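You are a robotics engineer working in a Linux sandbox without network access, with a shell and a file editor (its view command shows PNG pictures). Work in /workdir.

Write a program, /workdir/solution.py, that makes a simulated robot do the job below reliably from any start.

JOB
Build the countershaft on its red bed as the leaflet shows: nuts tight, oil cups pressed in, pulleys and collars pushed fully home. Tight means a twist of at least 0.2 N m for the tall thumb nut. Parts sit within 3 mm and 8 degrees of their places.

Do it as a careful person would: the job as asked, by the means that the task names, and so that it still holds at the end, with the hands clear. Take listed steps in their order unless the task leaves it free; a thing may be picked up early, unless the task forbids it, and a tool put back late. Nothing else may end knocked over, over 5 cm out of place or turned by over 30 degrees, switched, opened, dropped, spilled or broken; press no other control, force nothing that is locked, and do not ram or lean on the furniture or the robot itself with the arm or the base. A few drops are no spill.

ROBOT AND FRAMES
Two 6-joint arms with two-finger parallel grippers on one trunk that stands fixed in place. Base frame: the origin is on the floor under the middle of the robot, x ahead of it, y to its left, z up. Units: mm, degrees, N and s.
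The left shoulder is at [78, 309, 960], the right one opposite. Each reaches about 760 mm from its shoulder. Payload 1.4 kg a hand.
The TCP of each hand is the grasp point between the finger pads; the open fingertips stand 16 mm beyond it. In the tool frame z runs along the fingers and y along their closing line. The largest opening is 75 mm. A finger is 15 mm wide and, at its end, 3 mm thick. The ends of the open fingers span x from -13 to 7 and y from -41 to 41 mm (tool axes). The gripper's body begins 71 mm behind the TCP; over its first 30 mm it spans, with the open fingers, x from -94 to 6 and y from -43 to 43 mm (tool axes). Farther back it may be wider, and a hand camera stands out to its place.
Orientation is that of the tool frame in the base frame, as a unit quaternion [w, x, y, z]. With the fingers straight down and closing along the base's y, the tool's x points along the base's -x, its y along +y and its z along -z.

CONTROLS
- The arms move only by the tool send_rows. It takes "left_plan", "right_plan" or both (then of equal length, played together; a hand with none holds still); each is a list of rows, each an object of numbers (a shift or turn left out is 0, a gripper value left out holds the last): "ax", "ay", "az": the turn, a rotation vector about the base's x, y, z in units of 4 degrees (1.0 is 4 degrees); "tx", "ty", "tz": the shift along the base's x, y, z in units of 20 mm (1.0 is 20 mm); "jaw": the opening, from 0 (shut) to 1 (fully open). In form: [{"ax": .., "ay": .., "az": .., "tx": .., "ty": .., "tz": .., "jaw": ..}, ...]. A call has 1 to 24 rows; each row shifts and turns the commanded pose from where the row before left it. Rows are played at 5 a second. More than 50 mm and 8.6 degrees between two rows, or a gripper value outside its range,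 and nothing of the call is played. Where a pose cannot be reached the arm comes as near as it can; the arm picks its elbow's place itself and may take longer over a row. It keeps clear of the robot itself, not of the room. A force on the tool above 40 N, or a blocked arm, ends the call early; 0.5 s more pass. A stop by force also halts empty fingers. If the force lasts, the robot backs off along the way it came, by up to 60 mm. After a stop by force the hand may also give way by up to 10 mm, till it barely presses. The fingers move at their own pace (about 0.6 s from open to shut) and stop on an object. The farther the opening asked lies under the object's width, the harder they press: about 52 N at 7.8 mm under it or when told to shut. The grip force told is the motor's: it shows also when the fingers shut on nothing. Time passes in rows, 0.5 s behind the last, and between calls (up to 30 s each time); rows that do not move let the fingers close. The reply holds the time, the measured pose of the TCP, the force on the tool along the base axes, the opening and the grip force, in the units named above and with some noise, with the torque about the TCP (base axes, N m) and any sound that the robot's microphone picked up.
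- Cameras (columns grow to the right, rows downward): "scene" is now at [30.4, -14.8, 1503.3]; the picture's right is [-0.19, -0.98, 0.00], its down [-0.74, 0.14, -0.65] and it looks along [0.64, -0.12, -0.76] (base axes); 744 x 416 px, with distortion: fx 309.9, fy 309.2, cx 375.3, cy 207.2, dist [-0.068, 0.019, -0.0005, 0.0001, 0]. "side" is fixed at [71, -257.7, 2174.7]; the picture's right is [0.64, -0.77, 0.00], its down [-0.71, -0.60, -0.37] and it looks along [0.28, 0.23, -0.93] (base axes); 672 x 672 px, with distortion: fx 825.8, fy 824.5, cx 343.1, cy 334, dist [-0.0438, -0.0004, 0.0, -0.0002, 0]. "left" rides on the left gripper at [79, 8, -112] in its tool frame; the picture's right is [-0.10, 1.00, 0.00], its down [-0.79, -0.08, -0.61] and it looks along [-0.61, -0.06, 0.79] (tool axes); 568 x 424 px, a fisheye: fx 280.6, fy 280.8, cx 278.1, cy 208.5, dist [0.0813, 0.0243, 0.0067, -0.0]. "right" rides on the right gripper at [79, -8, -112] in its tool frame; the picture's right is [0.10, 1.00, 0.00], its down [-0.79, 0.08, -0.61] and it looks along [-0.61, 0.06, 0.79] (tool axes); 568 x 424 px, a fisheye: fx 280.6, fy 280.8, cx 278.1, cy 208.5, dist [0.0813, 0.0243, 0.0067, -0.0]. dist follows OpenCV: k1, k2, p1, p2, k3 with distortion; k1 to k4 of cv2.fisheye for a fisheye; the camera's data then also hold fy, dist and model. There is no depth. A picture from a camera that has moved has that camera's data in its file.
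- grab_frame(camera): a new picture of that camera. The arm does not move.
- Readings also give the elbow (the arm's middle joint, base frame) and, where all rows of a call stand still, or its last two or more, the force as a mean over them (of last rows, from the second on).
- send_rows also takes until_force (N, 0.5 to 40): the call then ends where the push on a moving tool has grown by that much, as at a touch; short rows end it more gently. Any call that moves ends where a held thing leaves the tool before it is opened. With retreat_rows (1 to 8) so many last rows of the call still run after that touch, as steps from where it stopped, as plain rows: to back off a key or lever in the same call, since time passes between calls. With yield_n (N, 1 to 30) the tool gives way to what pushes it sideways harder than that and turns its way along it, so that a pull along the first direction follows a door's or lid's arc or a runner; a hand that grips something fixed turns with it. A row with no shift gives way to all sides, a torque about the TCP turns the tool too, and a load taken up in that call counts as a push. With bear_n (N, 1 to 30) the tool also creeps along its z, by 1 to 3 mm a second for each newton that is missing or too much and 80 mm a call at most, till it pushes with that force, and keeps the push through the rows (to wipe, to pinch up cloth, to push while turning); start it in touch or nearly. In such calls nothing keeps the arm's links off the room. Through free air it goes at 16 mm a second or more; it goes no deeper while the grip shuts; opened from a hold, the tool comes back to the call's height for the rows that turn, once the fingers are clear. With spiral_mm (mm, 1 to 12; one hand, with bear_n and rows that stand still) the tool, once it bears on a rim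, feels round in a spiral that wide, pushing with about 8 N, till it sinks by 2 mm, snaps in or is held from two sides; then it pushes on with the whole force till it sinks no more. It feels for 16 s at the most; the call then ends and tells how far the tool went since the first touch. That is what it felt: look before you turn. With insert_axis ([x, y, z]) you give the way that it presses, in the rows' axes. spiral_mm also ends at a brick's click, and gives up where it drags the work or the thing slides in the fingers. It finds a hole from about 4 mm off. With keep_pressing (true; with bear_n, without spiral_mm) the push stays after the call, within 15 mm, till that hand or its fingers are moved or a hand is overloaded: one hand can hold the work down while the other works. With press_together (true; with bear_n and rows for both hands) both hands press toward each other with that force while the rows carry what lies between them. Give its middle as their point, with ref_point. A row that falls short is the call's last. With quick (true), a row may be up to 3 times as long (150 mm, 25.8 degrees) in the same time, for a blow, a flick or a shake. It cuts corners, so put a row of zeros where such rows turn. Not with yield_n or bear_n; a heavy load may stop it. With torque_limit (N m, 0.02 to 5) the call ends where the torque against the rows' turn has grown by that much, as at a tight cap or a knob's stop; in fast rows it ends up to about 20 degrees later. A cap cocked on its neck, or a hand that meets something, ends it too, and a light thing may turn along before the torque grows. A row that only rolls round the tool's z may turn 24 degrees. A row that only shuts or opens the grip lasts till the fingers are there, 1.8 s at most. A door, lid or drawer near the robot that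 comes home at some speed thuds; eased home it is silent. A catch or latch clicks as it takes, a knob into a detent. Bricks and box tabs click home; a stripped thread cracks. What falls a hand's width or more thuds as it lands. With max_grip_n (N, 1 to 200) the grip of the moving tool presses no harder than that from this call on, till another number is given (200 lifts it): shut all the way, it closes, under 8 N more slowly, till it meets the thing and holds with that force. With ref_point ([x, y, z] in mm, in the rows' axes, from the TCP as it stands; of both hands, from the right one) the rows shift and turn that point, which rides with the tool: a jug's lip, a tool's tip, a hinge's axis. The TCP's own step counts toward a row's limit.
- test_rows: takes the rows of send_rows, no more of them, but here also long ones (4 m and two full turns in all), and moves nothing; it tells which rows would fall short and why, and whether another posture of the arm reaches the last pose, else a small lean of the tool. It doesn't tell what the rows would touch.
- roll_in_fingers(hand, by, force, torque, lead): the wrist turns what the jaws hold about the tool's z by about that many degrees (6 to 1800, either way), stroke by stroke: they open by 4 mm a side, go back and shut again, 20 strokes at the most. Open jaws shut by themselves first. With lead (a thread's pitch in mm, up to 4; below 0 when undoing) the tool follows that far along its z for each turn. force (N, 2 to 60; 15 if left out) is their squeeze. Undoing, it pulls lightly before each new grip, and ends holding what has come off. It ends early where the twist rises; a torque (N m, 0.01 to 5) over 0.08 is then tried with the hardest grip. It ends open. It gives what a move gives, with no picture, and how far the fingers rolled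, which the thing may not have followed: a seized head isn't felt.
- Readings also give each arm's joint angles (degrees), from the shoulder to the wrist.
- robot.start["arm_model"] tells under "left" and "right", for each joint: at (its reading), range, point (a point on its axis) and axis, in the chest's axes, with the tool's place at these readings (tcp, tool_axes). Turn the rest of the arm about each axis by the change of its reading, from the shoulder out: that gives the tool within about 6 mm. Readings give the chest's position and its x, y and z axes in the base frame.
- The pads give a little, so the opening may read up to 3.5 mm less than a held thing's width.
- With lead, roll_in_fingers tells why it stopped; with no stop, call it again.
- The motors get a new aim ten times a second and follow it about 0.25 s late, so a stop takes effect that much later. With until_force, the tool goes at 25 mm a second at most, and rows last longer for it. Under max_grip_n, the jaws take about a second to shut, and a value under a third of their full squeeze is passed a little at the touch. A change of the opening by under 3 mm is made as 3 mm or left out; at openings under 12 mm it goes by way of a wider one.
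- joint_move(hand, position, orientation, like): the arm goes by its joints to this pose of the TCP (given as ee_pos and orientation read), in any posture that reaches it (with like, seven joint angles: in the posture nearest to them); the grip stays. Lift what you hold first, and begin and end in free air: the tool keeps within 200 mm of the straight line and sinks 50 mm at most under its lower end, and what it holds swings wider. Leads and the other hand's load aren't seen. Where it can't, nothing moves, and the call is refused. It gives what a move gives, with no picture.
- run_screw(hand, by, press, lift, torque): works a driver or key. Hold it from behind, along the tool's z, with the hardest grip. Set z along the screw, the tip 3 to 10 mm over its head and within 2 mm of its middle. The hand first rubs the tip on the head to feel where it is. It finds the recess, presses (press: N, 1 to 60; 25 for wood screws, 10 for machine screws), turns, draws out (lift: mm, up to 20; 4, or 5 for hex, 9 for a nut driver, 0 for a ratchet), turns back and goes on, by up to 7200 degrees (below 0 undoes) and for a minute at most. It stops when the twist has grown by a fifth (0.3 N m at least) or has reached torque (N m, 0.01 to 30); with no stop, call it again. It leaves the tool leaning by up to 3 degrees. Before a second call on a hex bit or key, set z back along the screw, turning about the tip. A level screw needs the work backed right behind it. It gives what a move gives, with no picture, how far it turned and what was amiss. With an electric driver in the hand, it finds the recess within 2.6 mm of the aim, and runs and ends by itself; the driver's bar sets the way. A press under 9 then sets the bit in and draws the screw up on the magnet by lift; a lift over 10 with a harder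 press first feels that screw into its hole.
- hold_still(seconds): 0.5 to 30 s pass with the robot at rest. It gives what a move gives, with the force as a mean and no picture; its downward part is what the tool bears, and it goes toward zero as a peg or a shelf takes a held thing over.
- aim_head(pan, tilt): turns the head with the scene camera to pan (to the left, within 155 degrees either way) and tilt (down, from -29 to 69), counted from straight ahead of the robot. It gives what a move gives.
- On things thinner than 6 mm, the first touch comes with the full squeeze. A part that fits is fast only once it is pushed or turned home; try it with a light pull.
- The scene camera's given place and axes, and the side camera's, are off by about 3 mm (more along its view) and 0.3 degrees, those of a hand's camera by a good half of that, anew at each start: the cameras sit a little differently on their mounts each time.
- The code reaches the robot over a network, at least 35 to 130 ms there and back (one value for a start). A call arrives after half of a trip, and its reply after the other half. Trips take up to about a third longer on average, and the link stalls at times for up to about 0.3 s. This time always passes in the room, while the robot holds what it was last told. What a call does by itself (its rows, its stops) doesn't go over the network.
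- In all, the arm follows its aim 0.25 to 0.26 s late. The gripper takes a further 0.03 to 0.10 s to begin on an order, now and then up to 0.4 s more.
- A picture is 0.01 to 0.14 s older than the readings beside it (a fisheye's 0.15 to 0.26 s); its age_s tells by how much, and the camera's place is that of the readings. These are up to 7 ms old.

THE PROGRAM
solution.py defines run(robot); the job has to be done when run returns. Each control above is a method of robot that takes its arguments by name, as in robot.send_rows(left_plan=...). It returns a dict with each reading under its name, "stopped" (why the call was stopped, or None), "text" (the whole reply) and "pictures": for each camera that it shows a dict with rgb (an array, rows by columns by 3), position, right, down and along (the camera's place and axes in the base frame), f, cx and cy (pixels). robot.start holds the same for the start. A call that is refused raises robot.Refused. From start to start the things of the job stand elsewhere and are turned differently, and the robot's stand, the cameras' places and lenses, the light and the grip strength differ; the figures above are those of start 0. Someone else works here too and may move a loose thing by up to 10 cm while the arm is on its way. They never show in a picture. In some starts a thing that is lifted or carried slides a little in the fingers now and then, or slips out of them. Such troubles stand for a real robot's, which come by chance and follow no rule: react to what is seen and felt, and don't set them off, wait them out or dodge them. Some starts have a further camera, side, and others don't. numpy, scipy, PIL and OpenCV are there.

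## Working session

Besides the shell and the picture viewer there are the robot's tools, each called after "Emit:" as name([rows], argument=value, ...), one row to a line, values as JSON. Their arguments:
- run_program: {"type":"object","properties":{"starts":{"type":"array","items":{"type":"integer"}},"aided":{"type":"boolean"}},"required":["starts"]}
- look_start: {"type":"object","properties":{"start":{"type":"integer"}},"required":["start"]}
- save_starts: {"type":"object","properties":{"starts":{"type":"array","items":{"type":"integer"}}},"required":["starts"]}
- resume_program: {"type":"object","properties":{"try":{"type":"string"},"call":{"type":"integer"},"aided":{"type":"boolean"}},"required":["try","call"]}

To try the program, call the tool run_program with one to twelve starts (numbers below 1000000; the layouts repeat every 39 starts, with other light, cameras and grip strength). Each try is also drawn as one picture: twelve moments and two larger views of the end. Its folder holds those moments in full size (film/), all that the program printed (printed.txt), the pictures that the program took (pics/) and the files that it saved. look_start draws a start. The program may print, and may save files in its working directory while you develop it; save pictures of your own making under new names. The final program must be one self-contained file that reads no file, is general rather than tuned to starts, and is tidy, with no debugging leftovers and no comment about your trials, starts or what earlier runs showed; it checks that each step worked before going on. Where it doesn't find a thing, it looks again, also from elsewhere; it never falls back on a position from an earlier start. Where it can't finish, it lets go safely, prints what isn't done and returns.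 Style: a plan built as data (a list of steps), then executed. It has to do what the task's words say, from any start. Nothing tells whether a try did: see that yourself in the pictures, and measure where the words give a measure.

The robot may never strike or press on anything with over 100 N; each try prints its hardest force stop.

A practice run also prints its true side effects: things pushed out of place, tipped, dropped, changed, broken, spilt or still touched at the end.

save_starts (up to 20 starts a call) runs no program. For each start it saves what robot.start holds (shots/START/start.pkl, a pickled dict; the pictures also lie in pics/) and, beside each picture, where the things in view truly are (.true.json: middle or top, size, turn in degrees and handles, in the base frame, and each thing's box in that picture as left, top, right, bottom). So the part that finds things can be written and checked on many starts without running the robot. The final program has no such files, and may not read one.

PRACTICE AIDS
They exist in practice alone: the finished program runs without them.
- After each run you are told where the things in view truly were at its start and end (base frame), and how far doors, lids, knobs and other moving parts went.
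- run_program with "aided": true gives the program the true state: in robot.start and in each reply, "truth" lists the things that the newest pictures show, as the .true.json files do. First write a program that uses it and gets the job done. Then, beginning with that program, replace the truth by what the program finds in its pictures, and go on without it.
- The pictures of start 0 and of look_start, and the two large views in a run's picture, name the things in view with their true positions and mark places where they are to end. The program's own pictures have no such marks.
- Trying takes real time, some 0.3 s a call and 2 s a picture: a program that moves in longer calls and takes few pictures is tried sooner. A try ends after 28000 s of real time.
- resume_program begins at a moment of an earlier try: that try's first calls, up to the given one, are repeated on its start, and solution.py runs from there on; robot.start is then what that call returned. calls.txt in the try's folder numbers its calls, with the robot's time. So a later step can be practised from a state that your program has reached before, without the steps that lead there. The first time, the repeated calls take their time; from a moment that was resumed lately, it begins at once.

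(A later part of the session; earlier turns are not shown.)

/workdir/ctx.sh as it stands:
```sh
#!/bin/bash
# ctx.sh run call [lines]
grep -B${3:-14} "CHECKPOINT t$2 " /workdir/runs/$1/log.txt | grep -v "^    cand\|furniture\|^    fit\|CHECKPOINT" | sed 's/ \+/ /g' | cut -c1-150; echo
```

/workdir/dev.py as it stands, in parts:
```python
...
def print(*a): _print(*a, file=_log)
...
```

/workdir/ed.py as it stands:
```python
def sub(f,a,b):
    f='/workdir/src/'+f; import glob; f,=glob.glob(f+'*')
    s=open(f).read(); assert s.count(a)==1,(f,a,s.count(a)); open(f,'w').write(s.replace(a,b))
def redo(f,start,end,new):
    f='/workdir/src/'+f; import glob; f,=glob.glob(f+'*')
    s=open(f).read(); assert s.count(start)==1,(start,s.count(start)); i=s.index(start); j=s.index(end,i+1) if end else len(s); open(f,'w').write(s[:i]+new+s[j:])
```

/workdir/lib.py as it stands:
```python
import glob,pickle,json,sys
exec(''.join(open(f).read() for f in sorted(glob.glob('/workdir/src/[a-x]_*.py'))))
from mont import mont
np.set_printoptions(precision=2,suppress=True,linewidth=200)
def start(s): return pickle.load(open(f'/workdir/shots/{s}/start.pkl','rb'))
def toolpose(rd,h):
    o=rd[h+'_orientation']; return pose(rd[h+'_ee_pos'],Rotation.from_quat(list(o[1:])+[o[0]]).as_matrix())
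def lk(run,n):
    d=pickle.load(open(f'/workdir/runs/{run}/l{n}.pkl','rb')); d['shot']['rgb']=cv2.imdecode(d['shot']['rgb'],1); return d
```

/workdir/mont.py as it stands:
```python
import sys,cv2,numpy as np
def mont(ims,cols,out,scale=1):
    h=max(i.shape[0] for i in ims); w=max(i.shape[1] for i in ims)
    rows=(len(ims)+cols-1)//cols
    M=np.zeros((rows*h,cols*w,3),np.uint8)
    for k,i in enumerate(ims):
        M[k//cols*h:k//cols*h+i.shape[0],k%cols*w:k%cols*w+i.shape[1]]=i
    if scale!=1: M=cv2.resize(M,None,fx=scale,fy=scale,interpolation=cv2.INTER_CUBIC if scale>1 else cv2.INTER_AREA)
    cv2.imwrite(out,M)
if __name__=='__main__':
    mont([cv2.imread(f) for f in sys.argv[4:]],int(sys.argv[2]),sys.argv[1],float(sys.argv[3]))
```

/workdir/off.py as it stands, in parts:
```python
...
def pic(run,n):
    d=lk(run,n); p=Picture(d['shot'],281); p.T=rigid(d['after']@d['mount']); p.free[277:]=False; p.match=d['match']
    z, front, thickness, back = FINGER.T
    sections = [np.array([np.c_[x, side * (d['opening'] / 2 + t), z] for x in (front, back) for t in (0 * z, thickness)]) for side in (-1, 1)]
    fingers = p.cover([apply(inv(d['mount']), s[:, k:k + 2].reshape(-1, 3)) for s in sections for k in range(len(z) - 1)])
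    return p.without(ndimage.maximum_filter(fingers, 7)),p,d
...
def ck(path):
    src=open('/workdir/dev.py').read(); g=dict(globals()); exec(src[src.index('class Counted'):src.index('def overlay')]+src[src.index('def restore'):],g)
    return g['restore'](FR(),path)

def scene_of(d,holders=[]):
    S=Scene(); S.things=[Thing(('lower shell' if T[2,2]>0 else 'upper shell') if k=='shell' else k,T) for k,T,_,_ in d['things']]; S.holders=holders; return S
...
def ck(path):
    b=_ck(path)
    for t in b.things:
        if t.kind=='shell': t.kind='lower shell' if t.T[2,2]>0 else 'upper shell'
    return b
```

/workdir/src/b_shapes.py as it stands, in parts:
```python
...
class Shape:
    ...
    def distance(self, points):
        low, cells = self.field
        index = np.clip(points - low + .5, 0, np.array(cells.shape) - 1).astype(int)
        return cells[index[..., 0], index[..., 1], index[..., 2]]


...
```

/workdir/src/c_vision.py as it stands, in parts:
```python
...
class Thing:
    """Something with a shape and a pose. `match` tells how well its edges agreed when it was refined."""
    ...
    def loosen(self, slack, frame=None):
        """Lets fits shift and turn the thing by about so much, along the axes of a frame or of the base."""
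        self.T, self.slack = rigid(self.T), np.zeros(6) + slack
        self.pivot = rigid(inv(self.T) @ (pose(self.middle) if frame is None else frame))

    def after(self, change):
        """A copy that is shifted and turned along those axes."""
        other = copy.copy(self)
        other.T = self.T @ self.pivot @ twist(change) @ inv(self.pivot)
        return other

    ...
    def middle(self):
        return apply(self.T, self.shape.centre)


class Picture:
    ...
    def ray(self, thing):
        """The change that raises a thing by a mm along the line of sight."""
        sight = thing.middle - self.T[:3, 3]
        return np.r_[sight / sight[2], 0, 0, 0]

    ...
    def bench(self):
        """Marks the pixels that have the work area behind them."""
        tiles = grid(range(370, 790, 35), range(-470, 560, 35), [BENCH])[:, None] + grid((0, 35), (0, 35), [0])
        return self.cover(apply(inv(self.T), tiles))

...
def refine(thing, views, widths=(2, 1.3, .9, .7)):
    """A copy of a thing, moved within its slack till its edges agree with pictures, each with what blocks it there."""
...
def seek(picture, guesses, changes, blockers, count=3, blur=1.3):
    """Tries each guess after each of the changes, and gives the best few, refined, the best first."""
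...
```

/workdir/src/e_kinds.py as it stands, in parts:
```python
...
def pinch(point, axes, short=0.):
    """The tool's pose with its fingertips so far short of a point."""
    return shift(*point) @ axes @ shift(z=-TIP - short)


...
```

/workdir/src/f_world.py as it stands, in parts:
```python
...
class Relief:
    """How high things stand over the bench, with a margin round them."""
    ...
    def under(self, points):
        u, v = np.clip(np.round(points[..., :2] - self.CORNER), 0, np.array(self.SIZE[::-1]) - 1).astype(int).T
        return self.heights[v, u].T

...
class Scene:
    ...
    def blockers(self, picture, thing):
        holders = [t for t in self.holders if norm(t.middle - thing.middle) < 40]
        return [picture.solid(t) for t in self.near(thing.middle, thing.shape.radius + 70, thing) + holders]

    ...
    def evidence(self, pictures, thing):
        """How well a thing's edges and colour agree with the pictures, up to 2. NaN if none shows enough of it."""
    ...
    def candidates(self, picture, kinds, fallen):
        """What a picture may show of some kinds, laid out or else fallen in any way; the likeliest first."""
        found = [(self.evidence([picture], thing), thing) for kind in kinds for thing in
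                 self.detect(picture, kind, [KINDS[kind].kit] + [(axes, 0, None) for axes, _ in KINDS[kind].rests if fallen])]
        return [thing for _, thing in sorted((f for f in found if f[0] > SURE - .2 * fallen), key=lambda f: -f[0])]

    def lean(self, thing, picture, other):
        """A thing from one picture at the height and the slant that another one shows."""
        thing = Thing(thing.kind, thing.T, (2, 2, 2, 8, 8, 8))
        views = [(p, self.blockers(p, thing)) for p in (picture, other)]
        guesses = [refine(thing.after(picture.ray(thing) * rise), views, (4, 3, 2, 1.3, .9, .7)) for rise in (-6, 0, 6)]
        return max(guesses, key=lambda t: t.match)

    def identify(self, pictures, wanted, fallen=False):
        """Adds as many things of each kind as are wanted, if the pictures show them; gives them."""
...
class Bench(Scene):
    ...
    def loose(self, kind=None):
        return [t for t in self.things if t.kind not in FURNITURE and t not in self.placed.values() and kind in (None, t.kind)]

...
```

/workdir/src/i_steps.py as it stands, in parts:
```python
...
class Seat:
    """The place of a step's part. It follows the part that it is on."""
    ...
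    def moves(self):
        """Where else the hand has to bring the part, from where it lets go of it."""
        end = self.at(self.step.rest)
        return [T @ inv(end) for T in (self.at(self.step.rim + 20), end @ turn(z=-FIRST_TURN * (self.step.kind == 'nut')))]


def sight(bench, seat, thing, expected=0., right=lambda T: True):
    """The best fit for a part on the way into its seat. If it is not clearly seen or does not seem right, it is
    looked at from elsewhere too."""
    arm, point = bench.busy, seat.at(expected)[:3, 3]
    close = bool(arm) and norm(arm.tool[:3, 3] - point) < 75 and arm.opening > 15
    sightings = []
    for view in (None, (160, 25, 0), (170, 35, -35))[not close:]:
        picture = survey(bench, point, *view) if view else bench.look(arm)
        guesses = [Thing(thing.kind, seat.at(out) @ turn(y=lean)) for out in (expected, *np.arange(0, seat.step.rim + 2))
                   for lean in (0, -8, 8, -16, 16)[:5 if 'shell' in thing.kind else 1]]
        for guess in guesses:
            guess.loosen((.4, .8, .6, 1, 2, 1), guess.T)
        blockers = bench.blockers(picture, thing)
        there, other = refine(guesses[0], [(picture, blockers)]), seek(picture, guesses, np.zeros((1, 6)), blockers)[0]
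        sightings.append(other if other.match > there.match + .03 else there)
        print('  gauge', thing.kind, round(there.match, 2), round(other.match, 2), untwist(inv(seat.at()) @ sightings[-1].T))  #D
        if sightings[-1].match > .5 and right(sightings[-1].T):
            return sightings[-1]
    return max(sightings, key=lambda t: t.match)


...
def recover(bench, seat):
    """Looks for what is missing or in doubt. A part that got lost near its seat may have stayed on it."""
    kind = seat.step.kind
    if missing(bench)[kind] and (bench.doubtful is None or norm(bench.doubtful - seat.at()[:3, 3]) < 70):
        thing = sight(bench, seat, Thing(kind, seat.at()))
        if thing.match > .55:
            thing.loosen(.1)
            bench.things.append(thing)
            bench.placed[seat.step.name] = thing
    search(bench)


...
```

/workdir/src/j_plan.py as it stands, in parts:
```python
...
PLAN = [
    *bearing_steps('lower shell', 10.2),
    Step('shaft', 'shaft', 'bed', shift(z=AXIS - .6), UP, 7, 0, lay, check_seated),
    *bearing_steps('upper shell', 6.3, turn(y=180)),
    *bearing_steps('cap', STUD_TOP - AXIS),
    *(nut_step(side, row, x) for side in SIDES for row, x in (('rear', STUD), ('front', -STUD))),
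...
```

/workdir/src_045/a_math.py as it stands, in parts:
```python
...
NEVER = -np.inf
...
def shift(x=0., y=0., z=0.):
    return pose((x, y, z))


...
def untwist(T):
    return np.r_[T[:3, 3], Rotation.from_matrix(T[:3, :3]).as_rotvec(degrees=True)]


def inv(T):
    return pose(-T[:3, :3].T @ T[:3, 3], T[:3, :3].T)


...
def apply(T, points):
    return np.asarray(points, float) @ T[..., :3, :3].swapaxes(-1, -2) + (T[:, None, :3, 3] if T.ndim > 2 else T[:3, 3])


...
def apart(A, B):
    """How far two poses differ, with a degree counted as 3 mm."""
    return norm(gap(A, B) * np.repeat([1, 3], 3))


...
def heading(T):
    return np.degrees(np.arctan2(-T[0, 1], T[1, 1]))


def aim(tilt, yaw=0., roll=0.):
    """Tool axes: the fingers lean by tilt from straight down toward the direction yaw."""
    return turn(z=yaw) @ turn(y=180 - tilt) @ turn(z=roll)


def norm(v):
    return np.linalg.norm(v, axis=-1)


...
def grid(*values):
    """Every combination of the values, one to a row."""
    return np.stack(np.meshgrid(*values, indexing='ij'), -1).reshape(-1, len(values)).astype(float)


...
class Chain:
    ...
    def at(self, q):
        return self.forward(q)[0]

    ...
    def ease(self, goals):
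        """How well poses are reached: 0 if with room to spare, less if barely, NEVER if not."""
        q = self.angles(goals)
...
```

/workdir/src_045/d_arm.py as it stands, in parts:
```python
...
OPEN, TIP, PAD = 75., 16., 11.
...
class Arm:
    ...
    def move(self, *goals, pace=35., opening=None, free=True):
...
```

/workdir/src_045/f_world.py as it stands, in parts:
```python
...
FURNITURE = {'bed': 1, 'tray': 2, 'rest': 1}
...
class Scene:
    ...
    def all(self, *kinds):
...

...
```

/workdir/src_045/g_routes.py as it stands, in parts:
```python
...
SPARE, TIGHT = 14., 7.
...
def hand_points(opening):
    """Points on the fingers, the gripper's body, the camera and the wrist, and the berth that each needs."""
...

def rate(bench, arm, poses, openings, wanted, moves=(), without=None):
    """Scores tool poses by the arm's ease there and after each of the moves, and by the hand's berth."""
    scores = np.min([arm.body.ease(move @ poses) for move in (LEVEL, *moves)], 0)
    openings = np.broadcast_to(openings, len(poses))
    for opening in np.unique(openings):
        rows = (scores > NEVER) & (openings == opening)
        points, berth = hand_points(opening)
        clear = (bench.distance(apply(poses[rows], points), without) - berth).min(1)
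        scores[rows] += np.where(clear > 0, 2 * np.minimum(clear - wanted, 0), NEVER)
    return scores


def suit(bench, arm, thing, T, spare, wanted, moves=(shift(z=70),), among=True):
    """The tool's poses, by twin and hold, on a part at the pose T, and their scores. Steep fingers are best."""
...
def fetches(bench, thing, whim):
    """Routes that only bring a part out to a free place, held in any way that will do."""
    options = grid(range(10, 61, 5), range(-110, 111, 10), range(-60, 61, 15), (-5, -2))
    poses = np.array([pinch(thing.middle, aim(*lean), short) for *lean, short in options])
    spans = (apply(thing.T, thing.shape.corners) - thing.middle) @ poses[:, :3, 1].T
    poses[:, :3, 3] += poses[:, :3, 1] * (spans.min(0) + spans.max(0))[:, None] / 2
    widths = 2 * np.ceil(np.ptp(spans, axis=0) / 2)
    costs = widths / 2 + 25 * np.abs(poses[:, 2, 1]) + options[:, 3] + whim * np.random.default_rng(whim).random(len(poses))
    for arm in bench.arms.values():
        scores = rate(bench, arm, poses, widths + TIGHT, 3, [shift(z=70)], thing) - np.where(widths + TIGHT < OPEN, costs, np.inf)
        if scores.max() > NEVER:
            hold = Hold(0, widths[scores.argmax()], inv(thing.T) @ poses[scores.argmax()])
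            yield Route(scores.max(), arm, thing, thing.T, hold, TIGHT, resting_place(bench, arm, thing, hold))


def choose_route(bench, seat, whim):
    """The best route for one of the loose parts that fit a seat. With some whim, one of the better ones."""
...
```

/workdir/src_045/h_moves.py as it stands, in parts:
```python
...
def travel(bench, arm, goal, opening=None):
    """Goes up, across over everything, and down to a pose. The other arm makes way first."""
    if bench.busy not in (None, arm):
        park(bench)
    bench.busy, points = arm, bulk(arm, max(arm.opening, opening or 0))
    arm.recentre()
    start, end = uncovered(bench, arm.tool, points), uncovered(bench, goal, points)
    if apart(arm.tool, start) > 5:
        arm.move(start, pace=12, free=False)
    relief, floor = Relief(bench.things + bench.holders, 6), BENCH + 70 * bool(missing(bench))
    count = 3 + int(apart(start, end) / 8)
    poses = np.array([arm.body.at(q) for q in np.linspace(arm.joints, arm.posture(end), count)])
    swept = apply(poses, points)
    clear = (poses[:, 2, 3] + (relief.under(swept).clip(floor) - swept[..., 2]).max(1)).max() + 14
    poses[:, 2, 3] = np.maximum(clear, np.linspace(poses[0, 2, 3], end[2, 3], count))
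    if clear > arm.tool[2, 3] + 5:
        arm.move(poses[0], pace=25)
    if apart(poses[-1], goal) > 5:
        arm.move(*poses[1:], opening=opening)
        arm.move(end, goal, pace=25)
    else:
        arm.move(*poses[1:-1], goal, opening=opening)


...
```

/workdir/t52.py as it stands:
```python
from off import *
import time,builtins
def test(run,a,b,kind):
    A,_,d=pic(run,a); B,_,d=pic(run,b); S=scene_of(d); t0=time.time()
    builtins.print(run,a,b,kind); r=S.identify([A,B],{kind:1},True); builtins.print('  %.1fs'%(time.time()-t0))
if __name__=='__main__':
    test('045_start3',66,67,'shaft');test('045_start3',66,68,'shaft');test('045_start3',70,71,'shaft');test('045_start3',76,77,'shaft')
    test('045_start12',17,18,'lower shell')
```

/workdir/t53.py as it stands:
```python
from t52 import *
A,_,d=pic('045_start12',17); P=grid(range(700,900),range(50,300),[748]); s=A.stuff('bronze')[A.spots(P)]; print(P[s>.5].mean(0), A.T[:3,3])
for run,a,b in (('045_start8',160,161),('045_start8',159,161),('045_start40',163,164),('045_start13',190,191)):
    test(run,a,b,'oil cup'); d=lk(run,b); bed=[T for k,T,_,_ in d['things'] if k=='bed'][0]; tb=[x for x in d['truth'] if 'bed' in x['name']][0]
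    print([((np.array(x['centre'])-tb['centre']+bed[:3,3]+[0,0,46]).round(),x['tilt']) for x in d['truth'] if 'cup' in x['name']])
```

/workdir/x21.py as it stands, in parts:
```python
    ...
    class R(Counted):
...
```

View /workdir/v/m.jpg

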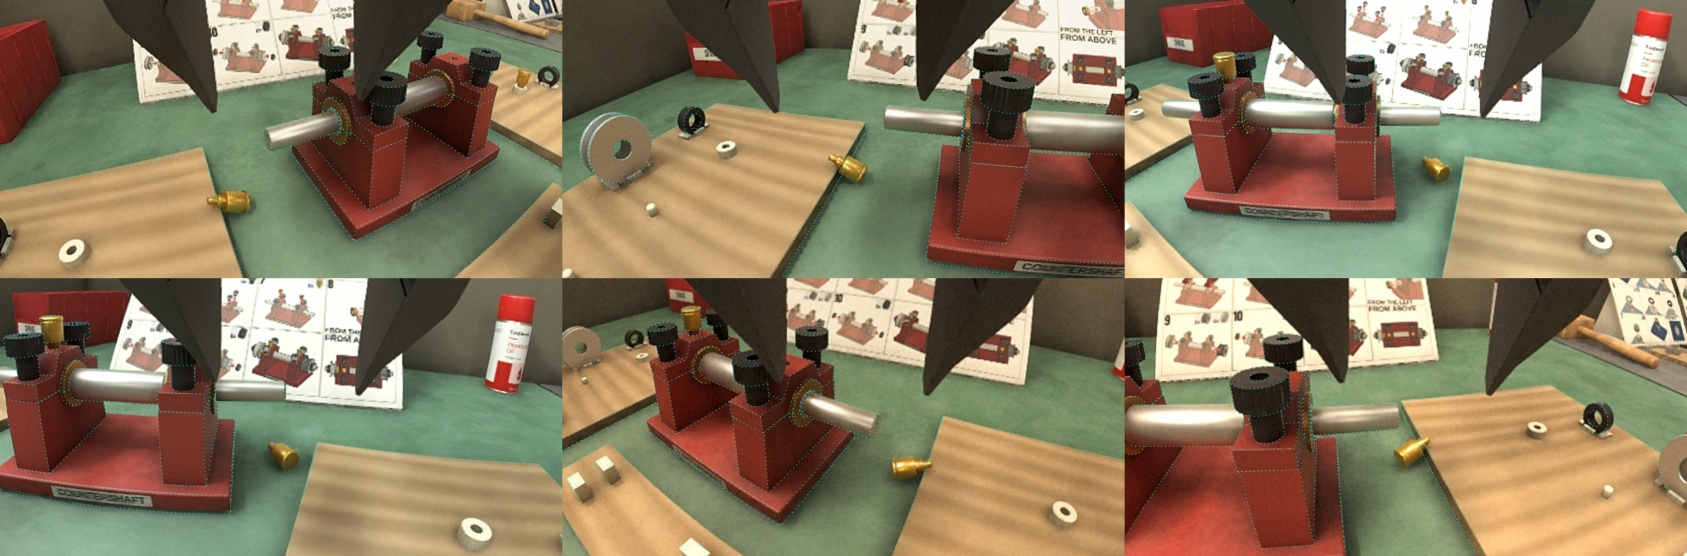

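```bash
cd /workdir && cat > e2.py <<'E'
from ed import *
redo('f',"    def lean(self","    def identify(self","""    def lean(self, thing, picture, pictures):
        \"\"\"A thing from one picture at the slant that all of them show best, resting on what is under it.\"\"\"
        relief, views, guesses = Relief(self.all(*FURNITURE)), [(p, self.blockers(p, thing)) for p in pictures], []
        for x, y in grid((-22, 0, 22), (-22, 0, 22)):
            guess = thing.after([0, 0, 0, x, y, 0])
            for widths in ((4, 3), (3, 2), (1.3, .9, .7)):
                points = apply(guess.T, guess.shape.points)
                guess.loosen((2, 2, .2, 8, 8, 8))
                guess = refine(guess.after(picture.ray(guess) * np.percentile(relief.under(points) - points[:, 2], 99)), views, widths)
            guesses.append(guess)
        return max(guesses, key=lambda t: t.match)

""")
redo('f',"        found = []\n        for picture in pictures:","        scores = np.nan_to_num","""        found = []
        for picture in pictures:
            things = self.candidates(picture, wanted, fallen)
            found += [(0, t) for t in things] + [(.07, self.lean(t, picture, pictures)) for t in things[:8 * fallen]]
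""")
E
python3 e2.py; python3 t53.py | tail -n +2 | awk '!/cand/ || ++c<=2 {print} !/cand/{c=0}'; python3 t52.py | awk '!/cand/ || ++c<=2 {print} !/cand/{c=0}'; cat t42.py
```

```text
045_start8 160 161 oil cup
    cand oil cup 1.32 [637.9 167.8 754.7] [-0.18  0.87 -0.47] 0.07 taken
    cand oil cup 1.3 [637.7 167.5 754.7] [-0.32  0.84 -0.44] 0.07 
  3.4s
[(array([638., 168., 754.]), 118)]
045_start8 159 161 oil cup
    cand oil cup 1.24 [636.  167.  756.5] [-0.2  0.9 -0.4] 0.07 taken
    cand oil cup 1.12 [645.9 172.  748.5] [ 0.  1. -0.] 0 
  1.3s
[(array([638., 168., 754.]), 118)]
045_start40 163 164 oil cup
    cand oil cup 1.25 [688.3 -85.1 747.9] [0.28 0.96 0.09] 0.07 taken
    cand oil cup 1.25 [687.4 -86.  748.3] [-0.    0.98  0.17] 0 
  3.0s
[(array([617.,  80., 841.]), 0)]
045_start13 190 191 oil cup
    cand oil cup 1.1 [632.8 -98.3 748.5] [-0.  1. -0.] 0 taken
    cand oil cup 0.98 [633.1 -95.9 748.3] [0.   0.98 0.17] 0 
  1.8s
[(array([602., 104., 841.]), 0)]
045_start3 66 67 shaft
    cand shaft 1.09 [460.7   2.  752. ] [-0.  0.  1.] 0 taken
    cand shaft 0.9 [474.1 -26.3 762.5] [-0. -0.  1.] 0 
  3.2s
045_start3 66 68 shaft
    cand shaft 1.1 [474.1 -26.3 762.5] [-0. -0.  1.] 0 taken
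    cand shaft 1.09 [473.3 -28.7 762.5] [-0.  0.  1.] 0 
  3.7s
045_start3 70 71 shaft
    cand shaft 1.13 [460.1   2.  752. ] [0. 0. 1.] 0 taken
    cand shaft 0.98 [456.2   0.7 759.1] [ 0.13 -0.05  0.99] 0.07 
  2.9s
045_start3 76 77 shaft
    cand shaft 1.14 [460.6   1.6 752. ] [0. 0. 1.] 0 taken
    cand shaft 0.87 [454.9   2.4 760. ] [-0.41 -0.02  0.91] 0.07 
  2.2s
045_start12 17 18 lower shell
  1.1s
from off import *
import time
np.set_printoptions(precision=1,suppress=True,linewidth=200)
for r,c,n,k in [('045_start8',1134,169,12),('045_start40',1061,164,12),('045_start13',1133,191,12)]:
    b=ck('runs/%s/t%d.ck'%(r,c)); t,=b.loose('oil cup'); print(r,t.middle,t.T[:3,2]*100,apply(inv(b.placed['bed'].T),t.middle))
    seat=Seat(b,PLAN[k]); ends={}
    for a in b.arms.values():
        ends[a]=suit(b,a,t,seat.at(),4,2,seat.moves())[1].max(0); s=suit(b,a,t,t.T,SPARE,4)[1].max(0)
        print(a.hand,'ends',np.nonzero(ends[a]>NEVER)[0],'pick',np.nonzero(s>NEVER)[0])
    print('dist',b.distance(apply(t.T,t.shape.corners),t).min())
```

```bash
cd /workdir && cat > t54.py <<'E'
from t52 import *
A,_,d=pic('045_start13',190); B,_,d=pic('045_start13',191); S=scene_of(d)
for p in (A,B):
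    for t in S.candidates(p,{'oil cup':1},True)[:4]:
        l=S.lean(t,p,[A,B]); print(t.middle,t.T[:3,2],'->',l.middle,l.T[:3,2],round(l.match,2),round(S.evidence([A],l),2),round(S.evidence([B],l),2))
b=ck('runs/045_start12/t44.ck'); a=b.arms['left']
for x in (680,700,720,740,760,780):
    o=[]
    for roll in (0,90):
        ok=[t for t in range(0,90,2) if max(a.body.ease(pinch((x,151,744),aim(t,y,roll))) for y in (-30,-15,0))>NEVER]; o.append(ok[:1])
    print(x,o)
E
python3 t54.py; grep -n "def aim" -A4 src/a_math.py
```

```text
[632.81 -98.3  748.51] [-0.44  0.9  -0.  ] -> [ 623.32 -102.27  754.88] [-0.17  0.9  -0.4 ] 0.48 0.87 0.91
[633.08 -95.94 748.33] [-0.25 -0.95  0.17] -> [626.34 -95.73 754.45] [-0.49 -0.8   0.36] 0.39 0.92 0.91
[636.67 -99.64 748.51] [ 0.78 -0.63 -0.  ] -> [624.58 -99.4  758.75] [ 0.6  -0.78  0.2 ] 0.4 0.82 0.83
680 [[32], [20]]
700 [[36], [24]]
720 [[42], [30]]
740 [[46], [34]]
760 [[52], [40]]
780 [[58], [48]]
88:def aim(tilt, yaw=0., roll=0.):
89-    """Tool axes: the fingers lean by tilt from straight down toward the direction yaw."""
90-    return turn(z=yaw) @ turn(y=180 - tilt) @ turn(z=roll)
91-
92-
```

```bash
cd /workdir && cat > t55.py <<'E'
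from t52 import *
for r,c,n,k in [('045_start8',1134,161,12),('045_start40',1061,164,12),('045_start13',1133,191,12)]:
    b=ck('runs/%s/t%d.ck'%(r,c)); t=min(b.loose('oil cup'),key=lambda t:t.middle[2]); print(r,t.middle,t.T[:3,2],apply(inv(b.placed['bed'].T),t.middle),heading(b.placed['bed'].T))
    options = grid(range(10, 71, 3), range(-110, 111, 10), range(-60, 61, 15), (-5, -2))
    poses = np.array([pinch(t.middle, aim(*lean), short) for *lean, short in options])
    spans = (apply(t.T, t.shape.corners) - t.middle) @ poses[:, :3, 1].T
    poses[:, :3, 3] += poses[:, :3, 1] * (spans.min(0) + spans.max(0))[:, None] / 2
    widths = 2 * np.ceil(np.ptp(spans, axis=0) / 2)
    for a in b.arms.values():
        ok=np.nonzero(np.minimum(a.body.ease(poses),a.body.ease(shift(z=70)@poses))>NEVER)[0]; res=[]
        for k in ok:
            pts,berth=hand_points(widths[k]+TIGHT); D=b.distance(apply(poses[k],pts),t)-berth; res.append((D.min(),options[k],widths[k],pts[D.argmin()],poses[k,2,1]))
        for x in sorted(res,key=lambda x:-x[0])[:4]: print('  ',a.hand,*x)
E
python3 t55.py
```

```text
045_start8 [644.63 166.28 746.6 ] [-0.38 -0.92 -0.07] [ 12.64 155.41   6.6 ] -1.4482231457481385
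   left 0.0 [ 37. -60.   0.  -2.] 32.0 [ 6.5 19.5 15.5] 0.0
   left 0.0 [ 37. -50.   0.  -2.] 34.0 [ 6.5 20.5 15.5] 0.0
   left 0.0 [ 37. -40.   0.  -2.] 34.0 [-47.7  -29.92 -32.5 ] 0.0
   left 0.0 [ 40. -60.   0.  -2.] 32.0 [ 6.5 19.5 15.5] 0.0
   right -10.43776333476194 [ 64.  40. -60.  -2.] 20.0 [ 6.5 16.1 15.5] -0.7783784768652854
   right -11.437623283806829 [ 61.  50. -60.  -2.] 22.0 [ 6.5 17.1 15.5] -0.7574428850332228
   right -11.68382939205037 [ 64.  50. -60.  -2.] 22.0 [ 6.5 17.1 15.5] -0.7783784768652854
   right -11.752876775129153 [ 64.  40. -60.  -5.] 20.0 [ 6.5 16.1 15.5] -0.7783784768652854
045_start40 [687.47 -85.93 748.33] [-0.75 -0.64  0.17] [   4.43 -124.87    8.33] 21.620566487551272
   left -6.724432781983751 [ 64. -20. -60.  -2.] 22.0 [ 6.5 17.1 15.5] -0.7783784768652854
   left -7.765951164644207 [ 67. -10. -60.  -2.] 22.0 [  96.   21. -112.] -0.797180587396685
   left -7.82683565236664 [ 67. -20. -60.  -2.] 24.0 [ 6.5 18.1 15.5] -0.797180587396685
   left -8.757343412275645 [ 67. -30. -60.  -2.] 26.0 [ 6.5 19.1 15.5] -0.797180587396685
   right -0.3000721761158536 [49. 50.  0. -2.] 20.0 [-35.4  13.5 -25. ] 0.0
   right -1.0 [ 46.  40. -15.  -2.] 20.0 [-47.7  13.5 -32.5] -0.1861788402278876
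   right -1.0 [ 49.  40. -15.  -2.] 20.0 [  96.   21. -112.] -0.19533321288298217
   right -1.1158465767232428 [ 49.  50. -15.  -2.] 22.0 [ 6.5 17.1 15.5] -0.19533321288298217
045_start13 [633.09 -98.39 748.51] [-0.45  0.89 -0.  ] [  34.42 -146.7     8.51] -0.8729530644753121
   left -5.0 [ 52. -30.  45.  -2.] 18.0 [  6.    28.67 -71.  ] 0.5572077475232348
   left -5.0 [ 55. -20.  45.  -2.] 20.0 [  8.   36.5 -50. ] 0.5792279653395691
   left -5.656860592421026 [ 52. -20.  60.  -2.] 18.0 [  6.5 -15.1  15.5] 0.6824373310787412
   left -5.927219904588014 [ 55. -20.  60.  -2.] 18.0 [  6.5 -15.1  15.5] 0.7094064799162224
   right 0.0 [22. 10. 60. -2.] 22.0 [  1.54 -17.8   11.67] 0.3244188263233284
   right 0.0 [25.  0. 45. -2.] 22.0 [  1.54 -17.8   11.67] 0.29883623873011983
   right 0.0 [25. 10. 45. -2.] 26.0 [  6.5 -19.1  15.5] 0.29883623873011983
   right 0.0 [25. 10. 60. -2.] 22.0 [  1.54 -17.8   11.67] 0.36599815077066683
```

```bash
cd /workdir && cat > e3.py <<'E'
from ed import *
sub('g',"moves=(), without=None):\n    \"\"\"Scores","moves=(), without=None, caution=1.):\n    \"\"\"Scores")
sub('g',"without) - berth).min(1)","without) - caution * berth).min(1)")
sub('g',"grid(range(10, 61, 5), range(-110","grid(range(10, 62, 3), range(-110")
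sub('g',"""        scores = rate(bench, arm, poses, widths + TIGHT, 3, [shift(z=70)], thing) - np.where(widths + TIGHT < OPEN, costs, np.inf)
""","""        scores = rate(bench, arm, shift(z=2) @ poses, widths + TIGHT, 7, [shift(z=70)], thing, .4)
        scores -= np.where(widths + TIGHT < OPEN, costs, np.inf)
""")
E
python3 e3.py; cat > t56.py <<'E'
from t52 import *
for r,c,k in [('045_start8',1134,12),('045_start40',1061,12),('045_start13',1133,12),('045_start9',119,2),('045_start12',166,1)]:
    b=ck('runs/%s/t%d.ck'%(r,c)); t0=time.time()
    if k==1:
        for t in b.loose('upper shell')[:1]: t.kind='lower shell'
    t=min(b.loose(PLAN[k].kind),key=lambda t:t.middle[2]); b.things=[x for x in b.things if x is t or x not in b.loose(t.kind)]
    try: R=choose_route(b,Seat(b,PLAN[k]),0); print(r,R.score,R.hold.width,(R.start@R.hold.T)[:3,2],R.stop[:3,3],R.stop[2,:3],time.time()-t0)
    except Trouble as e:
        print(r,e,untwist(inv(Seat(b,PLAN[k]).at())@t.T)); print([(x.kind,x.middle) for x in b.loose() if x.middle[2]>785],b.placed.keys())
        for a in b.arms.values(): print(suit(b,a,t,Seat(b,PLAN[k]).at(),4,2,Seat(b,PLAN[k]).moves())[1].max(0),suit(b,a,t,t.T,7,4)[1].max(0))
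E
python3 t56.py; ./ctx.sh 045_start9 119 30; python3 mont.py v/m.jpg 2 0.4 runs/045_start9/o3[25].jpg
```

```text
045_start8 no hand can take the oil cup to its place [ 17.08 224.77 -77.18  93.19 -15.36 -17.19]
[] dict_keys(['bed', 'left lower shell', 'right lower shell', 'shaft', 'left upper shell', 'right upper shell', 'left cap', 'right cap', 'left rear nut', 'left front nut', 'right rear nut', 'right front nut', 'left oil cup'])
[ -inf  -inf  -inf  -inf  -inf  -inf  -inf  -inf  -inf  -inf  -inf  -inf  -inf  -inf  -inf  -inf  -inf  -inf  -inf  -inf  -inf  -inf  -inf  -inf  -inf  -inf  -inf  -inf  -inf  -inf  -inf  -inf  -inf
  -inf  -inf  -inf  -inf  -inf  -inf  -inf  -inf  -inf  -inf  -inf  -inf -6.06 -3.55 -3.77 -3.99 -5.5   -inf  -inf  -inf  -inf  -inf  -inf  -inf  -inf  -inf  -inf  -inf  -inf  -inf  -inf  -inf  -inf
  -inf  -inf  -inf  -inf  -inf  -inf  -inf  -inf  -inf  -inf  -inf  -inf  -inf  -inf  -inf  -inf  -inf  -inf  -inf  -inf  -inf  -inf  -inf  -inf  -inf  -inf  -inf  -inf  -inf  -inf  -inf  -inf  -inf
  -inf  -inf  -inf  -inf  -inf  -inf  -inf  -inf  -inf  -inf  -inf  -inf  -inf  -inf  -inf  -inf  -inf  -inf -5.77 -3.41 -3.66 -3.99 -6.33  -inf  -inf  -inf  -inf  -inf  -inf  -inf  -inf  -inf  -inf
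  -inf  -inf  -inf  -inf  -inf  -inf  -inf  -inf  -inf  -inf  -inf  -inf] [-inf -inf -inf -inf -inf -inf -inf -inf -inf -inf -inf -inf -inf -inf -inf -inf -inf -inf -inf -inf -inf -inf -inf -inf -inf -inf -inf -inf -inf -inf -inf -inf -inf -inf -inf -inf -inf -inf -inf
 -inf -inf -inf -inf -inf -inf -inf -inf -inf -inf -inf -inf -inf -inf -inf -inf -inf -inf -inf -inf -inf -inf -inf -inf -inf -inf -inf -inf -inf -inf -inf -inf -inf -inf -inf -inf -inf -inf -inf
 -inf -inf -inf -inf -inf -inf -inf -inf -inf -inf -inf -inf -inf -inf -inf -inf -inf -inf -inf -inf -inf -inf -inf -inf -inf -inf -inf -inf -inf -inf -inf -inf -inf -inf -inf -inf -inf -inf -inf
 -inf -inf -inf -inf -inf -inf -inf -inf -inf -inf -inf -inf -inf -inf -inf -inf -inf -inf -inf -inf -inf -inf -inf -inf -inf -inf -inf]
[ -inf  -inf  -inf  -inf  -inf  -inf  -inf  -inf  -inf  -inf  -inf  -inf  -inf  -inf  -inf  -inf  -inf  -inf  -inf  -inf  -inf  -inf  -inf  -inf  -inf  -inf  -inf  -inf  -inf  -inf  -inf  -inf  -inf
  -inf  -inf  -inf  -inf  -inf  -inf  -inf  -inf  -inf  -inf -4.21 -2.66 -2.99 -3.33 -3.66 -3.99 -5.5   -inf  -inf  -inf  -inf  -inf  -inf  -inf  -inf  -inf  -inf  -inf  -inf  -inf  -inf  -inf  -inf
  -inf  -inf  -inf  -inf  -inf  -inf  -inf  -inf  -inf  -inf  -inf  -inf  -inf  -inf  -inf  -inf  -inf  -inf  -inf  -inf  -inf  -inf  -inf  -inf  -inf  -inf  -inf  -inf  -inf  -inf  -inf  -inf  -inf
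  -inf  -inf  -inf  -inf  -inf  -inf  -inf  -inf  -inf  -inf  -inf  -inf  -inf  -inf  -inf  -inf -4.09 -2.66 -2.99 -3.33 -3.66 -3.99 -5.5   -inf  -inf  -inf  -inf  -inf  -inf  -inf  -inf  -inf  -inf
  -inf  -inf  -inf  -inf  -inf  -inf  -inf  -inf  -inf  -inf  -inf  -inf] [-inf -inf -inf -inf -inf -inf -inf -inf -inf -inf -inf -inf -inf -inf -inf -inf -inf -inf -inf -inf -inf -inf -inf -inf -inf -inf -inf -inf -inf -inf -inf -inf -inf -inf -inf -inf -inf -inf -inf
 -inf -inf -inf -inf -inf -inf -inf -inf -inf -inf -inf -inf -inf -inf -inf -inf -inf -inf -inf -inf -inf -inf -inf -inf -inf -inf -inf -inf -inf -inf -inf -inf -inf -inf -inf -inf -inf -inf -inf
 -inf -inf -inf -inf -inf -inf -inf -inf -inf -inf -inf -inf -inf -inf -inf -inf -inf -inf -inf -inf -inf -inf -inf -inf -inf -inf -inf -inf -inf -inf -inf -inf -inf -inf -inf -inf -inf -inf -inf
 -inf -inf -inf -inf -inf -inf -inf -inf -inf -inf -inf -inf -inf -inf -inf -inf -inf -inf -inf -inf -inf -inf -inf -inf -inf -inf -inf]
045_start40 -23.811194301414154 18.0 [ 0.65  0.38 -0.66] [466.51 261.72 757.17] [-0.    0.98  0.17] 33.302284717559814
045_start13 no hand can take the oil cup to its place [  43.47 -105.06  -76.31   28.36 -111.39 -111.28]
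[] dict_keys(['bed', 'left lower shell', 'right lower shell', 'shaft', 'left upper shell', 'right upper shell', 'left cap', 'right cap', 'left rear nut', 'left front nut', 'right rear nut', 'right front nut', 'left oil cup'])
[ -inf  -inf  -inf  -inf  -inf  -inf  -inf  -inf  -inf  -inf  -inf  -inf  -inf  -inf  -inf  -inf  -inf  -inf  -inf  -inf  -inf  -inf  -inf  -inf  -inf  -inf  -inf  -inf  -inf  -inf  -inf  -inf  -inf
  -inf  -inf  -inf  -inf  -inf  -inf  -inf  -inf  -inf  -inf -4.61 -2.66 -2.99 -3.33 -3.66 -4.53 -5.5   -inf  -inf  -inf  -inf  -inf  -inf  -inf  -inf  -inf  -inf  -inf  -inf  -inf  -inf  -inf  -inf
  -inf  -inf  -inf  -inf  -inf  -inf  -inf  -inf  -inf  -inf  -inf  -inf  -inf  -inf  -inf  -inf  -inf  -inf  -inf  -inf  -inf  -inf  -inf  -inf  -inf  -inf  -inf  -inf  -inf  -inf  -inf  -inf  -inf
  -inf  -inf  -inf  -inf  -inf  -inf  -inf  -inf  -inf  -inf  -inf  -inf  -inf  -inf  -inf  -inf -4.48 -2.66 -2.99 -3.33 -3.66 -4.   -6.33  -inf  -inf  -inf  -inf  -inf  -inf  -inf  -inf  -inf  -inf
  -inf  -inf  -inf  -inf  -inf  -inf  -inf  -inf  -inf  -inf  -inf  -inf] [-inf -inf -inf -inf -inf -inf -inf -inf -inf -inf -inf -inf -inf -inf -inf -inf -inf -inf -inf -inf -inf -inf -inf -inf -inf -inf -inf -inf -inf -inf -inf -inf -inf -inf -inf -inf -inf -inf -inf
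 -inf -inf -inf -inf -inf -inf -inf -inf -inf -inf -inf -inf -inf -inf -inf -inf -inf -inf -inf -inf -inf -inf -inf -inf -inf -inf -inf -inf -inf -inf -inf -inf -inf -inf -inf -inf -inf -inf -inf
 -inf -inf -inf -inf -inf -inf -inf -inf -inf -inf -inf -inf -inf -inf -inf -inf -inf -inf -inf -inf -inf -inf -inf -inf -inf -inf -inf -inf -inf -inf -inf -inf -inf -inf -inf -inf -inf -inf -inf
 -inf -inf -inf -inf -inf -inf -inf -inf -inf -inf -inf -inf -inf -inf -inf -inf -inf -inf -inf -inf -inf -inf -inf -inf -inf -inf -inf]
[ -inf  -inf  -inf  -inf  -inf  -inf  -inf  -inf  -inf  -inf  -inf  -inf  -inf  -inf  -inf  -inf  -inf  -inf  -inf  -inf  -inf  -inf  -inf  -inf  -inf  -inf  -inf  -inf  -inf  -inf  -inf  -inf  -inf
  -inf  -inf  -inf  -inf  -inf  -inf  -inf  -inf  -inf  -inf -3.01 -2.66 -3.   -3.33 -3.66 -4.53 -4.8   -inf  -inf  -inf  -inf  -inf  -inf  -inf  -inf  -inf  -inf  -inf  -inf  -inf  -inf  -inf  -inf
  -inf  -inf  -inf  -inf  -inf  -inf  -inf  -inf  -inf  -inf  -inf  -inf  -inf  -inf  -inf  -inf  -inf  -inf  -inf  -inf  -inf  -inf  -inf  -inf  -inf  -inf  -inf  -inf  -inf  -inf  -inf  -inf  -inf
  -inf  -inf  -inf  -inf  -inf  -inf  -inf  -inf  -inf  -inf  -inf  -inf  -inf  -inf  -inf  -inf -2.92 -2.66 -3.   -3.33 -3.66 -4.   -4.8   -inf  -inf  -inf  -inf  -inf  -inf  -inf  -inf  -inf  -inf
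  -inf  -inf  -inf  -inf  -inf  -inf  -inf  -inf  -inf  -inf  -inf  -inf] [-inf -inf -inf -inf -inf -inf -inf -inf -inf -inf -inf -inf -inf -inf -inf -inf -inf -inf -inf -inf -inf -inf -inf -inf -inf -inf -inf -inf -inf -inf -inf -inf -inf -inf -inf -inf -inf -inf -inf
 -inf -inf -inf -inf -inf -inf -inf -inf -inf -inf -inf -inf -inf -inf -inf -inf -inf -inf -inf -inf -inf -inf -inf -inf -inf -inf -inf -inf -inf -inf -inf -inf -inf -inf -inf -inf -inf -inf -inf
 -inf -inf -inf -inf -inf -inf -inf -inf -inf -inf -inf -inf -inf -inf -inf -inf -inf -inf -inf -inf -inf -inf -inf -inf -inf -inf -inf -inf -inf -inf -inf -inf -inf -inf -inf -inf -inf -inf -inf
 -inf -inf -inf -inf -inf -inf -inf -inf -inf -inf -inf -inf -inf -inf -inf -inf -inf -inf -inf -inf -inf -inf -inf -inf -inf -inf -inf]
045_start9 no hand can take the shaft to its place [ 85.37  35.76 -42.88   0.     0.    -7.35]
[] dict_keys(['bed', 'left lower shell', 'right lower shell'])
[ -inf  -inf  -inf -3.33 -2.82 -2.76 -7.76] [-inf -inf -inf -inf -inf -inf -inf]
[ -inf  -inf  -inf -3.33 -2.82 -2.76 -6.9 ] [-inf -inf -inf -inf -inf -inf -inf]
045_start12 -42.664264505985315 34.8 [ 0.67 -0.   -0.74] [ 455.16 -353.84  757.43] [ 1.    0.   -0.09] 11.099487781524658
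 look 31 c96 l m0.72 d [-0.4 -0.8 -0.2 -0.1 -0. -0.1] p 1.0
 grip 0.5 0.52 [ 0.7 -0.1 -0.8 0. -0.6 0. ]
 held 0.50 [ 0. 0.1 0. 0.1 -0.1 -0.2] true-est [ 0.4 -0.5 -0.1] 1
shaft: DROPPED
 look 32 c107 r m0.71 d [ 0.1 0.1 0.7 -0. -0.2 0. ] p 1.0
 look 33 c110 r m0.64 d [-0.6 -0. -0.7 -0.1 0.1 -0.1] p 1.0
 look 34 c112 r m0.62 d [-0. 0.2 -0.1 -0.1 -0. -0.1] p -1.0
 look 35 c116 r m0.68 d [ 0.4 0.1 -0. 0.1 -0. 0.1] p 1.0
 look 36 c119 r m0.65 d [ 0. -0.3 0.3 -0. 0.1 -0.2] p 1.0
shaft: no hand can take the shaft to its place
```

View /workdir/v/m.jpg

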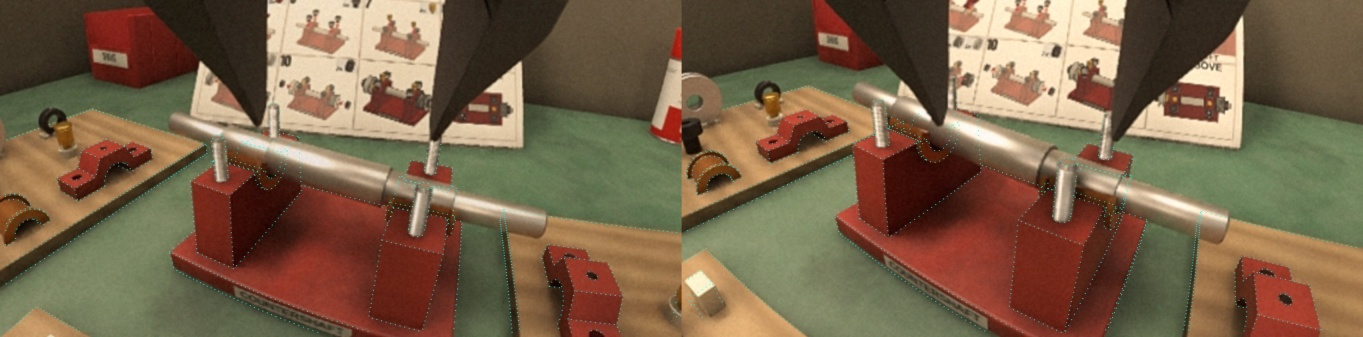

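```bash
cd /workdir && cat > e4.py <<'E'
from ed import *
sub('i',"expected=0., right=lambda T: True):\n    \"\"\"The best fit","expected=0., right=lambda T: True, shifts=(0,)):\n    \"\"\"The best fit")
sub('i',"""        there, other = refine(guesses[0], [(picture, blockers)]), seek(picture, guesses, np.zeros((1, 6)), blockers)[0]
""","""        there = refine(guesses[0], [(picture, blockers)])
        other = seek(picture, guesses, grid([0], shifts, [0], [0], [0], [0]), blockers)[0]
""")
sub('i',"""norm(bench.doubtful - seat.at()[:3, 3]) < 70):
        thing = sight(bench, seat, Thing(kind, seat.at()))
        if thing.match > .55:""","""norm(bench.doubtful[:2] - seat.at()[:2, 3]) < 90):
        thing = sight(bench, seat, Thing(kind, seat.at()), shifts=range(-15, 16) if seat.step.put is lay else [0])
        if thing.match > .55:""")
sub('h',"""    if apart(poses[-1], goal) > 5:
        arm.move(*poses[1:], opening=opening)
        arm.move(end, goal, pace=25)
    else:
        arm.move(*poses[1:-1], goal, opening=opening)""","""    if apart(poses[-1], goal) > 5:
        arm.move(*poses[1:], pace=pace, opening=opening)
        arm.move(end, goal, pace=25)
    else:
        arm.move(*poses[1:-1], goal, pace=pace, opening=opening)""")
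sub('h',"    count = 3 + int(apart(start, end) / 8)\n","    count, pace = 3 + int(apart(start, end) / 8), 16 if arm.held else 35\n")
E
python3 e4.py; cat > t57.py <<'E'
from t52 import *
import lib
for run,c,ns,k in (('045_start9',119,(32,33,34,35),2),('045_start6',280,None,3),('045_start12',44,(17,18),0)):
    b=ck('runs/%s/t%d.ck'%(run,c))
    if k==3: k=[j for j,s in enumerate(PLAN) if s.name not in b.placed][0]; ns=(b.robot.pics+1,b.robot.pics+2,b.robot.pics+3)
    seat=Seat(b,PLAN[k]); b.things=[t for t in b.things if t not in b.loose(PLAN[k].kind)]
    for n in ns:
        P=pic(run,n)[0]; lib.survey=lambda *a:P; b.busy=None; lib.print=lambda *a:0
        t=sight(b,seat,Thing(PLAN[k].kind,seat.at()),shifts=range(-15,16)); print(run,n,round(t.match,2),untwist(inv(seat.at())@t.T),round(b.evidence([P],t),2))
E
python3 t57.py; for r in 044_start57:182 045_start13 045_start8; do R=${r%:*}; grep -B9 "cap is no longer" runs/$R/log.txt | grep -v "cand cap.* 0 $\|0.07 $" | sed 's/ \+/ /g' | cut -c1-140; echo; done
```

```text
045_start9 32 0.33 [-0.36  2.74  0.91  1.24  0.97 -0.21] 1.01
045_start9 33 0.49 [ 0.69  2.52  3.17  2.49 -0.22  0.4 ] nan
045_start9 34 0.4 [-0.17  3.04  2.17  0.62 -1.08 -0.25] nan
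045_start9 35 0.56 [ 0.71  2.53  3.39  1.89 -0.1  -2.05] 1.36
045_start6 87 0.57 [ -0.14 -10.94  -0.86  -1.06 -15.37   0.49] nan
045_start6 88 0.52 [ -0.05 -12.82   0.04  -1.27  -8.72   3.48] nan
045_start6 89 0.57 [  0.09 -10.78   0.41  -1.25  -9.4    0.98] nan
045_start12 17 0.46 [-0.52 -1.46 -1.13 -1.25 -6.16 -1.92] 0.43
045_start12 18 0.28 [-0.15 -0.86 -0.06  0.04 -0.62 -0.58] 0.25
 held 0.54 [-0.1 -0.1 0.1 -0. -0. 0. ] true-est [-1.8 1.3 1.5] 176
 peck 0 -6.6 [ 0.39 -0.08 0. ] part [-0.4 -1.36 -0.27 0.19 -0.2 0.33]
 laid [-0.63 -0.91 1.13 -0.84 -0.17 -0.61]
 look 48 c179 l m0.71 d [ 0.1 0.1 0.1 0.1 -0.1 0.1] p -1.0
 gauge shell 0.64 0.54 [ 0.15 0.3 0.45 -0.06 -0.45 0.17]
CHECKPOINT s4 call 179 clock 283.4 real 490
== left cap left score -6.8 [616.58 213.78 764.45] z [ 0.71 0. -0.71] [ 0.6 -0.37 -0.71] stop None c 179 t 283.4
 look 49 c182 l m0.64 d [ 0.2 0.1 0. -0.4 -0.1 -0.2] p 1.0
 found 0.29 [ 0.4 -0.2 0. -0. 0.1 -1.2] 0.27 [ 8. -6.4 0. 0.1 0.1 10.4]
left cap: the cap is no longer where it was

 look 72 c284 l m0.75 d [-0.2 -1. -0. -0. -0. -0. ] p -0.9
 shove [-1.37 1.36 -0.45 0.24 -0.09 -0.13]
 shoved [-1.84 -1.71 -1.3 0.91 -0.22 0.18] 37.4
 look 73 c288 l m0.78 d [ 0.2 0. -0.1 0.1 -0.1 0.2] p 1.0
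 gauge shell 0.62 0.6 [ 0.16 0.4 -0.49 0.25 -2.79 0.16]
CHECKPOINT s4 call 288 clock 515.4 real 837
== left cap left score -4.0 [620.16 220.07 764.45] z [ 0.5 0. -0.87] [ 0.5 -0.01 -0.87] stop None c 288 t 515.4
 look 74 c292 l m0.63 d [-0.7 -0.3 0.3 -0.2 -0.1 0. ] p -1.0
 found 0.2 [-2.4 0.2 -0. 0. 0.1 -0.4] 0.27 [ 6.2 -6.9 -0. 0. 0.1 0.6]
left cap: the cap is no longer where it was

 held 0.64 [ 0.3 0.3 0. 0. -0. -0.3] true-est [ 2.3 -0.8 -0.4] 89
 look 75 c318 r m0.80 d [ 1.4 0.9 -0.7 0.3 -0.1 0. ] p 1.0
 grip 0.68 0.67 [ 0.2 -0. -0.4 -0. -0.3 -0. ]
 held 0.68 [ 0. -0.1 0.2 -0.2 -0. -0.1] true-est [ 1.2 -1.2 -0.4] 89
 look 76 c321 r m0.68 d [ 0.5 -0.8 -0.6 -0.1 0.2 0.1] p 1.0
 look 77 c330 l m0.72 d [-0.3 0.4 0.1 -0.1 -0. -0. ] p 1.0
== right cap left score -30.8 [427.03 12.92 759.19] z [ 0.75 -0. -0.66] [-0.03 -1. 0. ] stop [416.33 40. 749.33] c 330 t 519.1
 look 78 c333 l m0.69 d [ 2. 0.1 0.4 -0.4 0.1 -0.4] p -1.0
 found 0.37 [-0.6 -0.2 0. -0.2 0.3 -0.2] 0.37 [-0.6 -0.2 0. -0.2 0.3 -0.2]
right cap: the cap is no longer where it was
```

```bash
cd /workdir && python3 mont.py v/m.jpg 3 0.33 runs/044_start57/o49.jpg runs/045_start13/o74.jpg runs/045_start8/o78.jpg; for r in runs/044_* runs/045_*; do grep -h "^  found" $r/log.txt | sed 's/\[[^]]*\]//g' | awk '{m=$2>$3?$2:$3; if (m<.5) printf "%s ", m}'; done; echo; grep -h "^  gauge" runs/04[45]*/log.txt | sed 's/\[.*//; s/oil //; s/ pulley//' | awk '{m=$3>$4?$3:$4; k=$2; n[k]++; if (m<.52) s[k]=s[k]" "m} END{for(k in n) print k,n[k],s[k]}'
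```

```text
0.0 0.29 0.46 0.36 0.27 0.47 0.48 0.38 0.28 0.2 0.26 0.18 0.37 0.49 
spacer 16 
cap 41  0.36 0.37 0.36 0.37
nut 337  0.48 0.51 0.36 0.3 0.37 0.36 0.32 0.3
shaft 11 
flanged 17  0.4
shell 76  0.44 0.32 0.37 0.39 0.48 0.3 0.35 0.3 0.27 0.3 0.35 0.33 0.36 0.34 0.35 0.35 0.37 0.32
cup 27  0.25 0.33 0.44 0.39 0.27 0.33
collar 42  0.21 0.27 0.4 0.36 0.33 0.33 0.34 0.32 0.34 0.33 0.3 0.35
vee 16 
```

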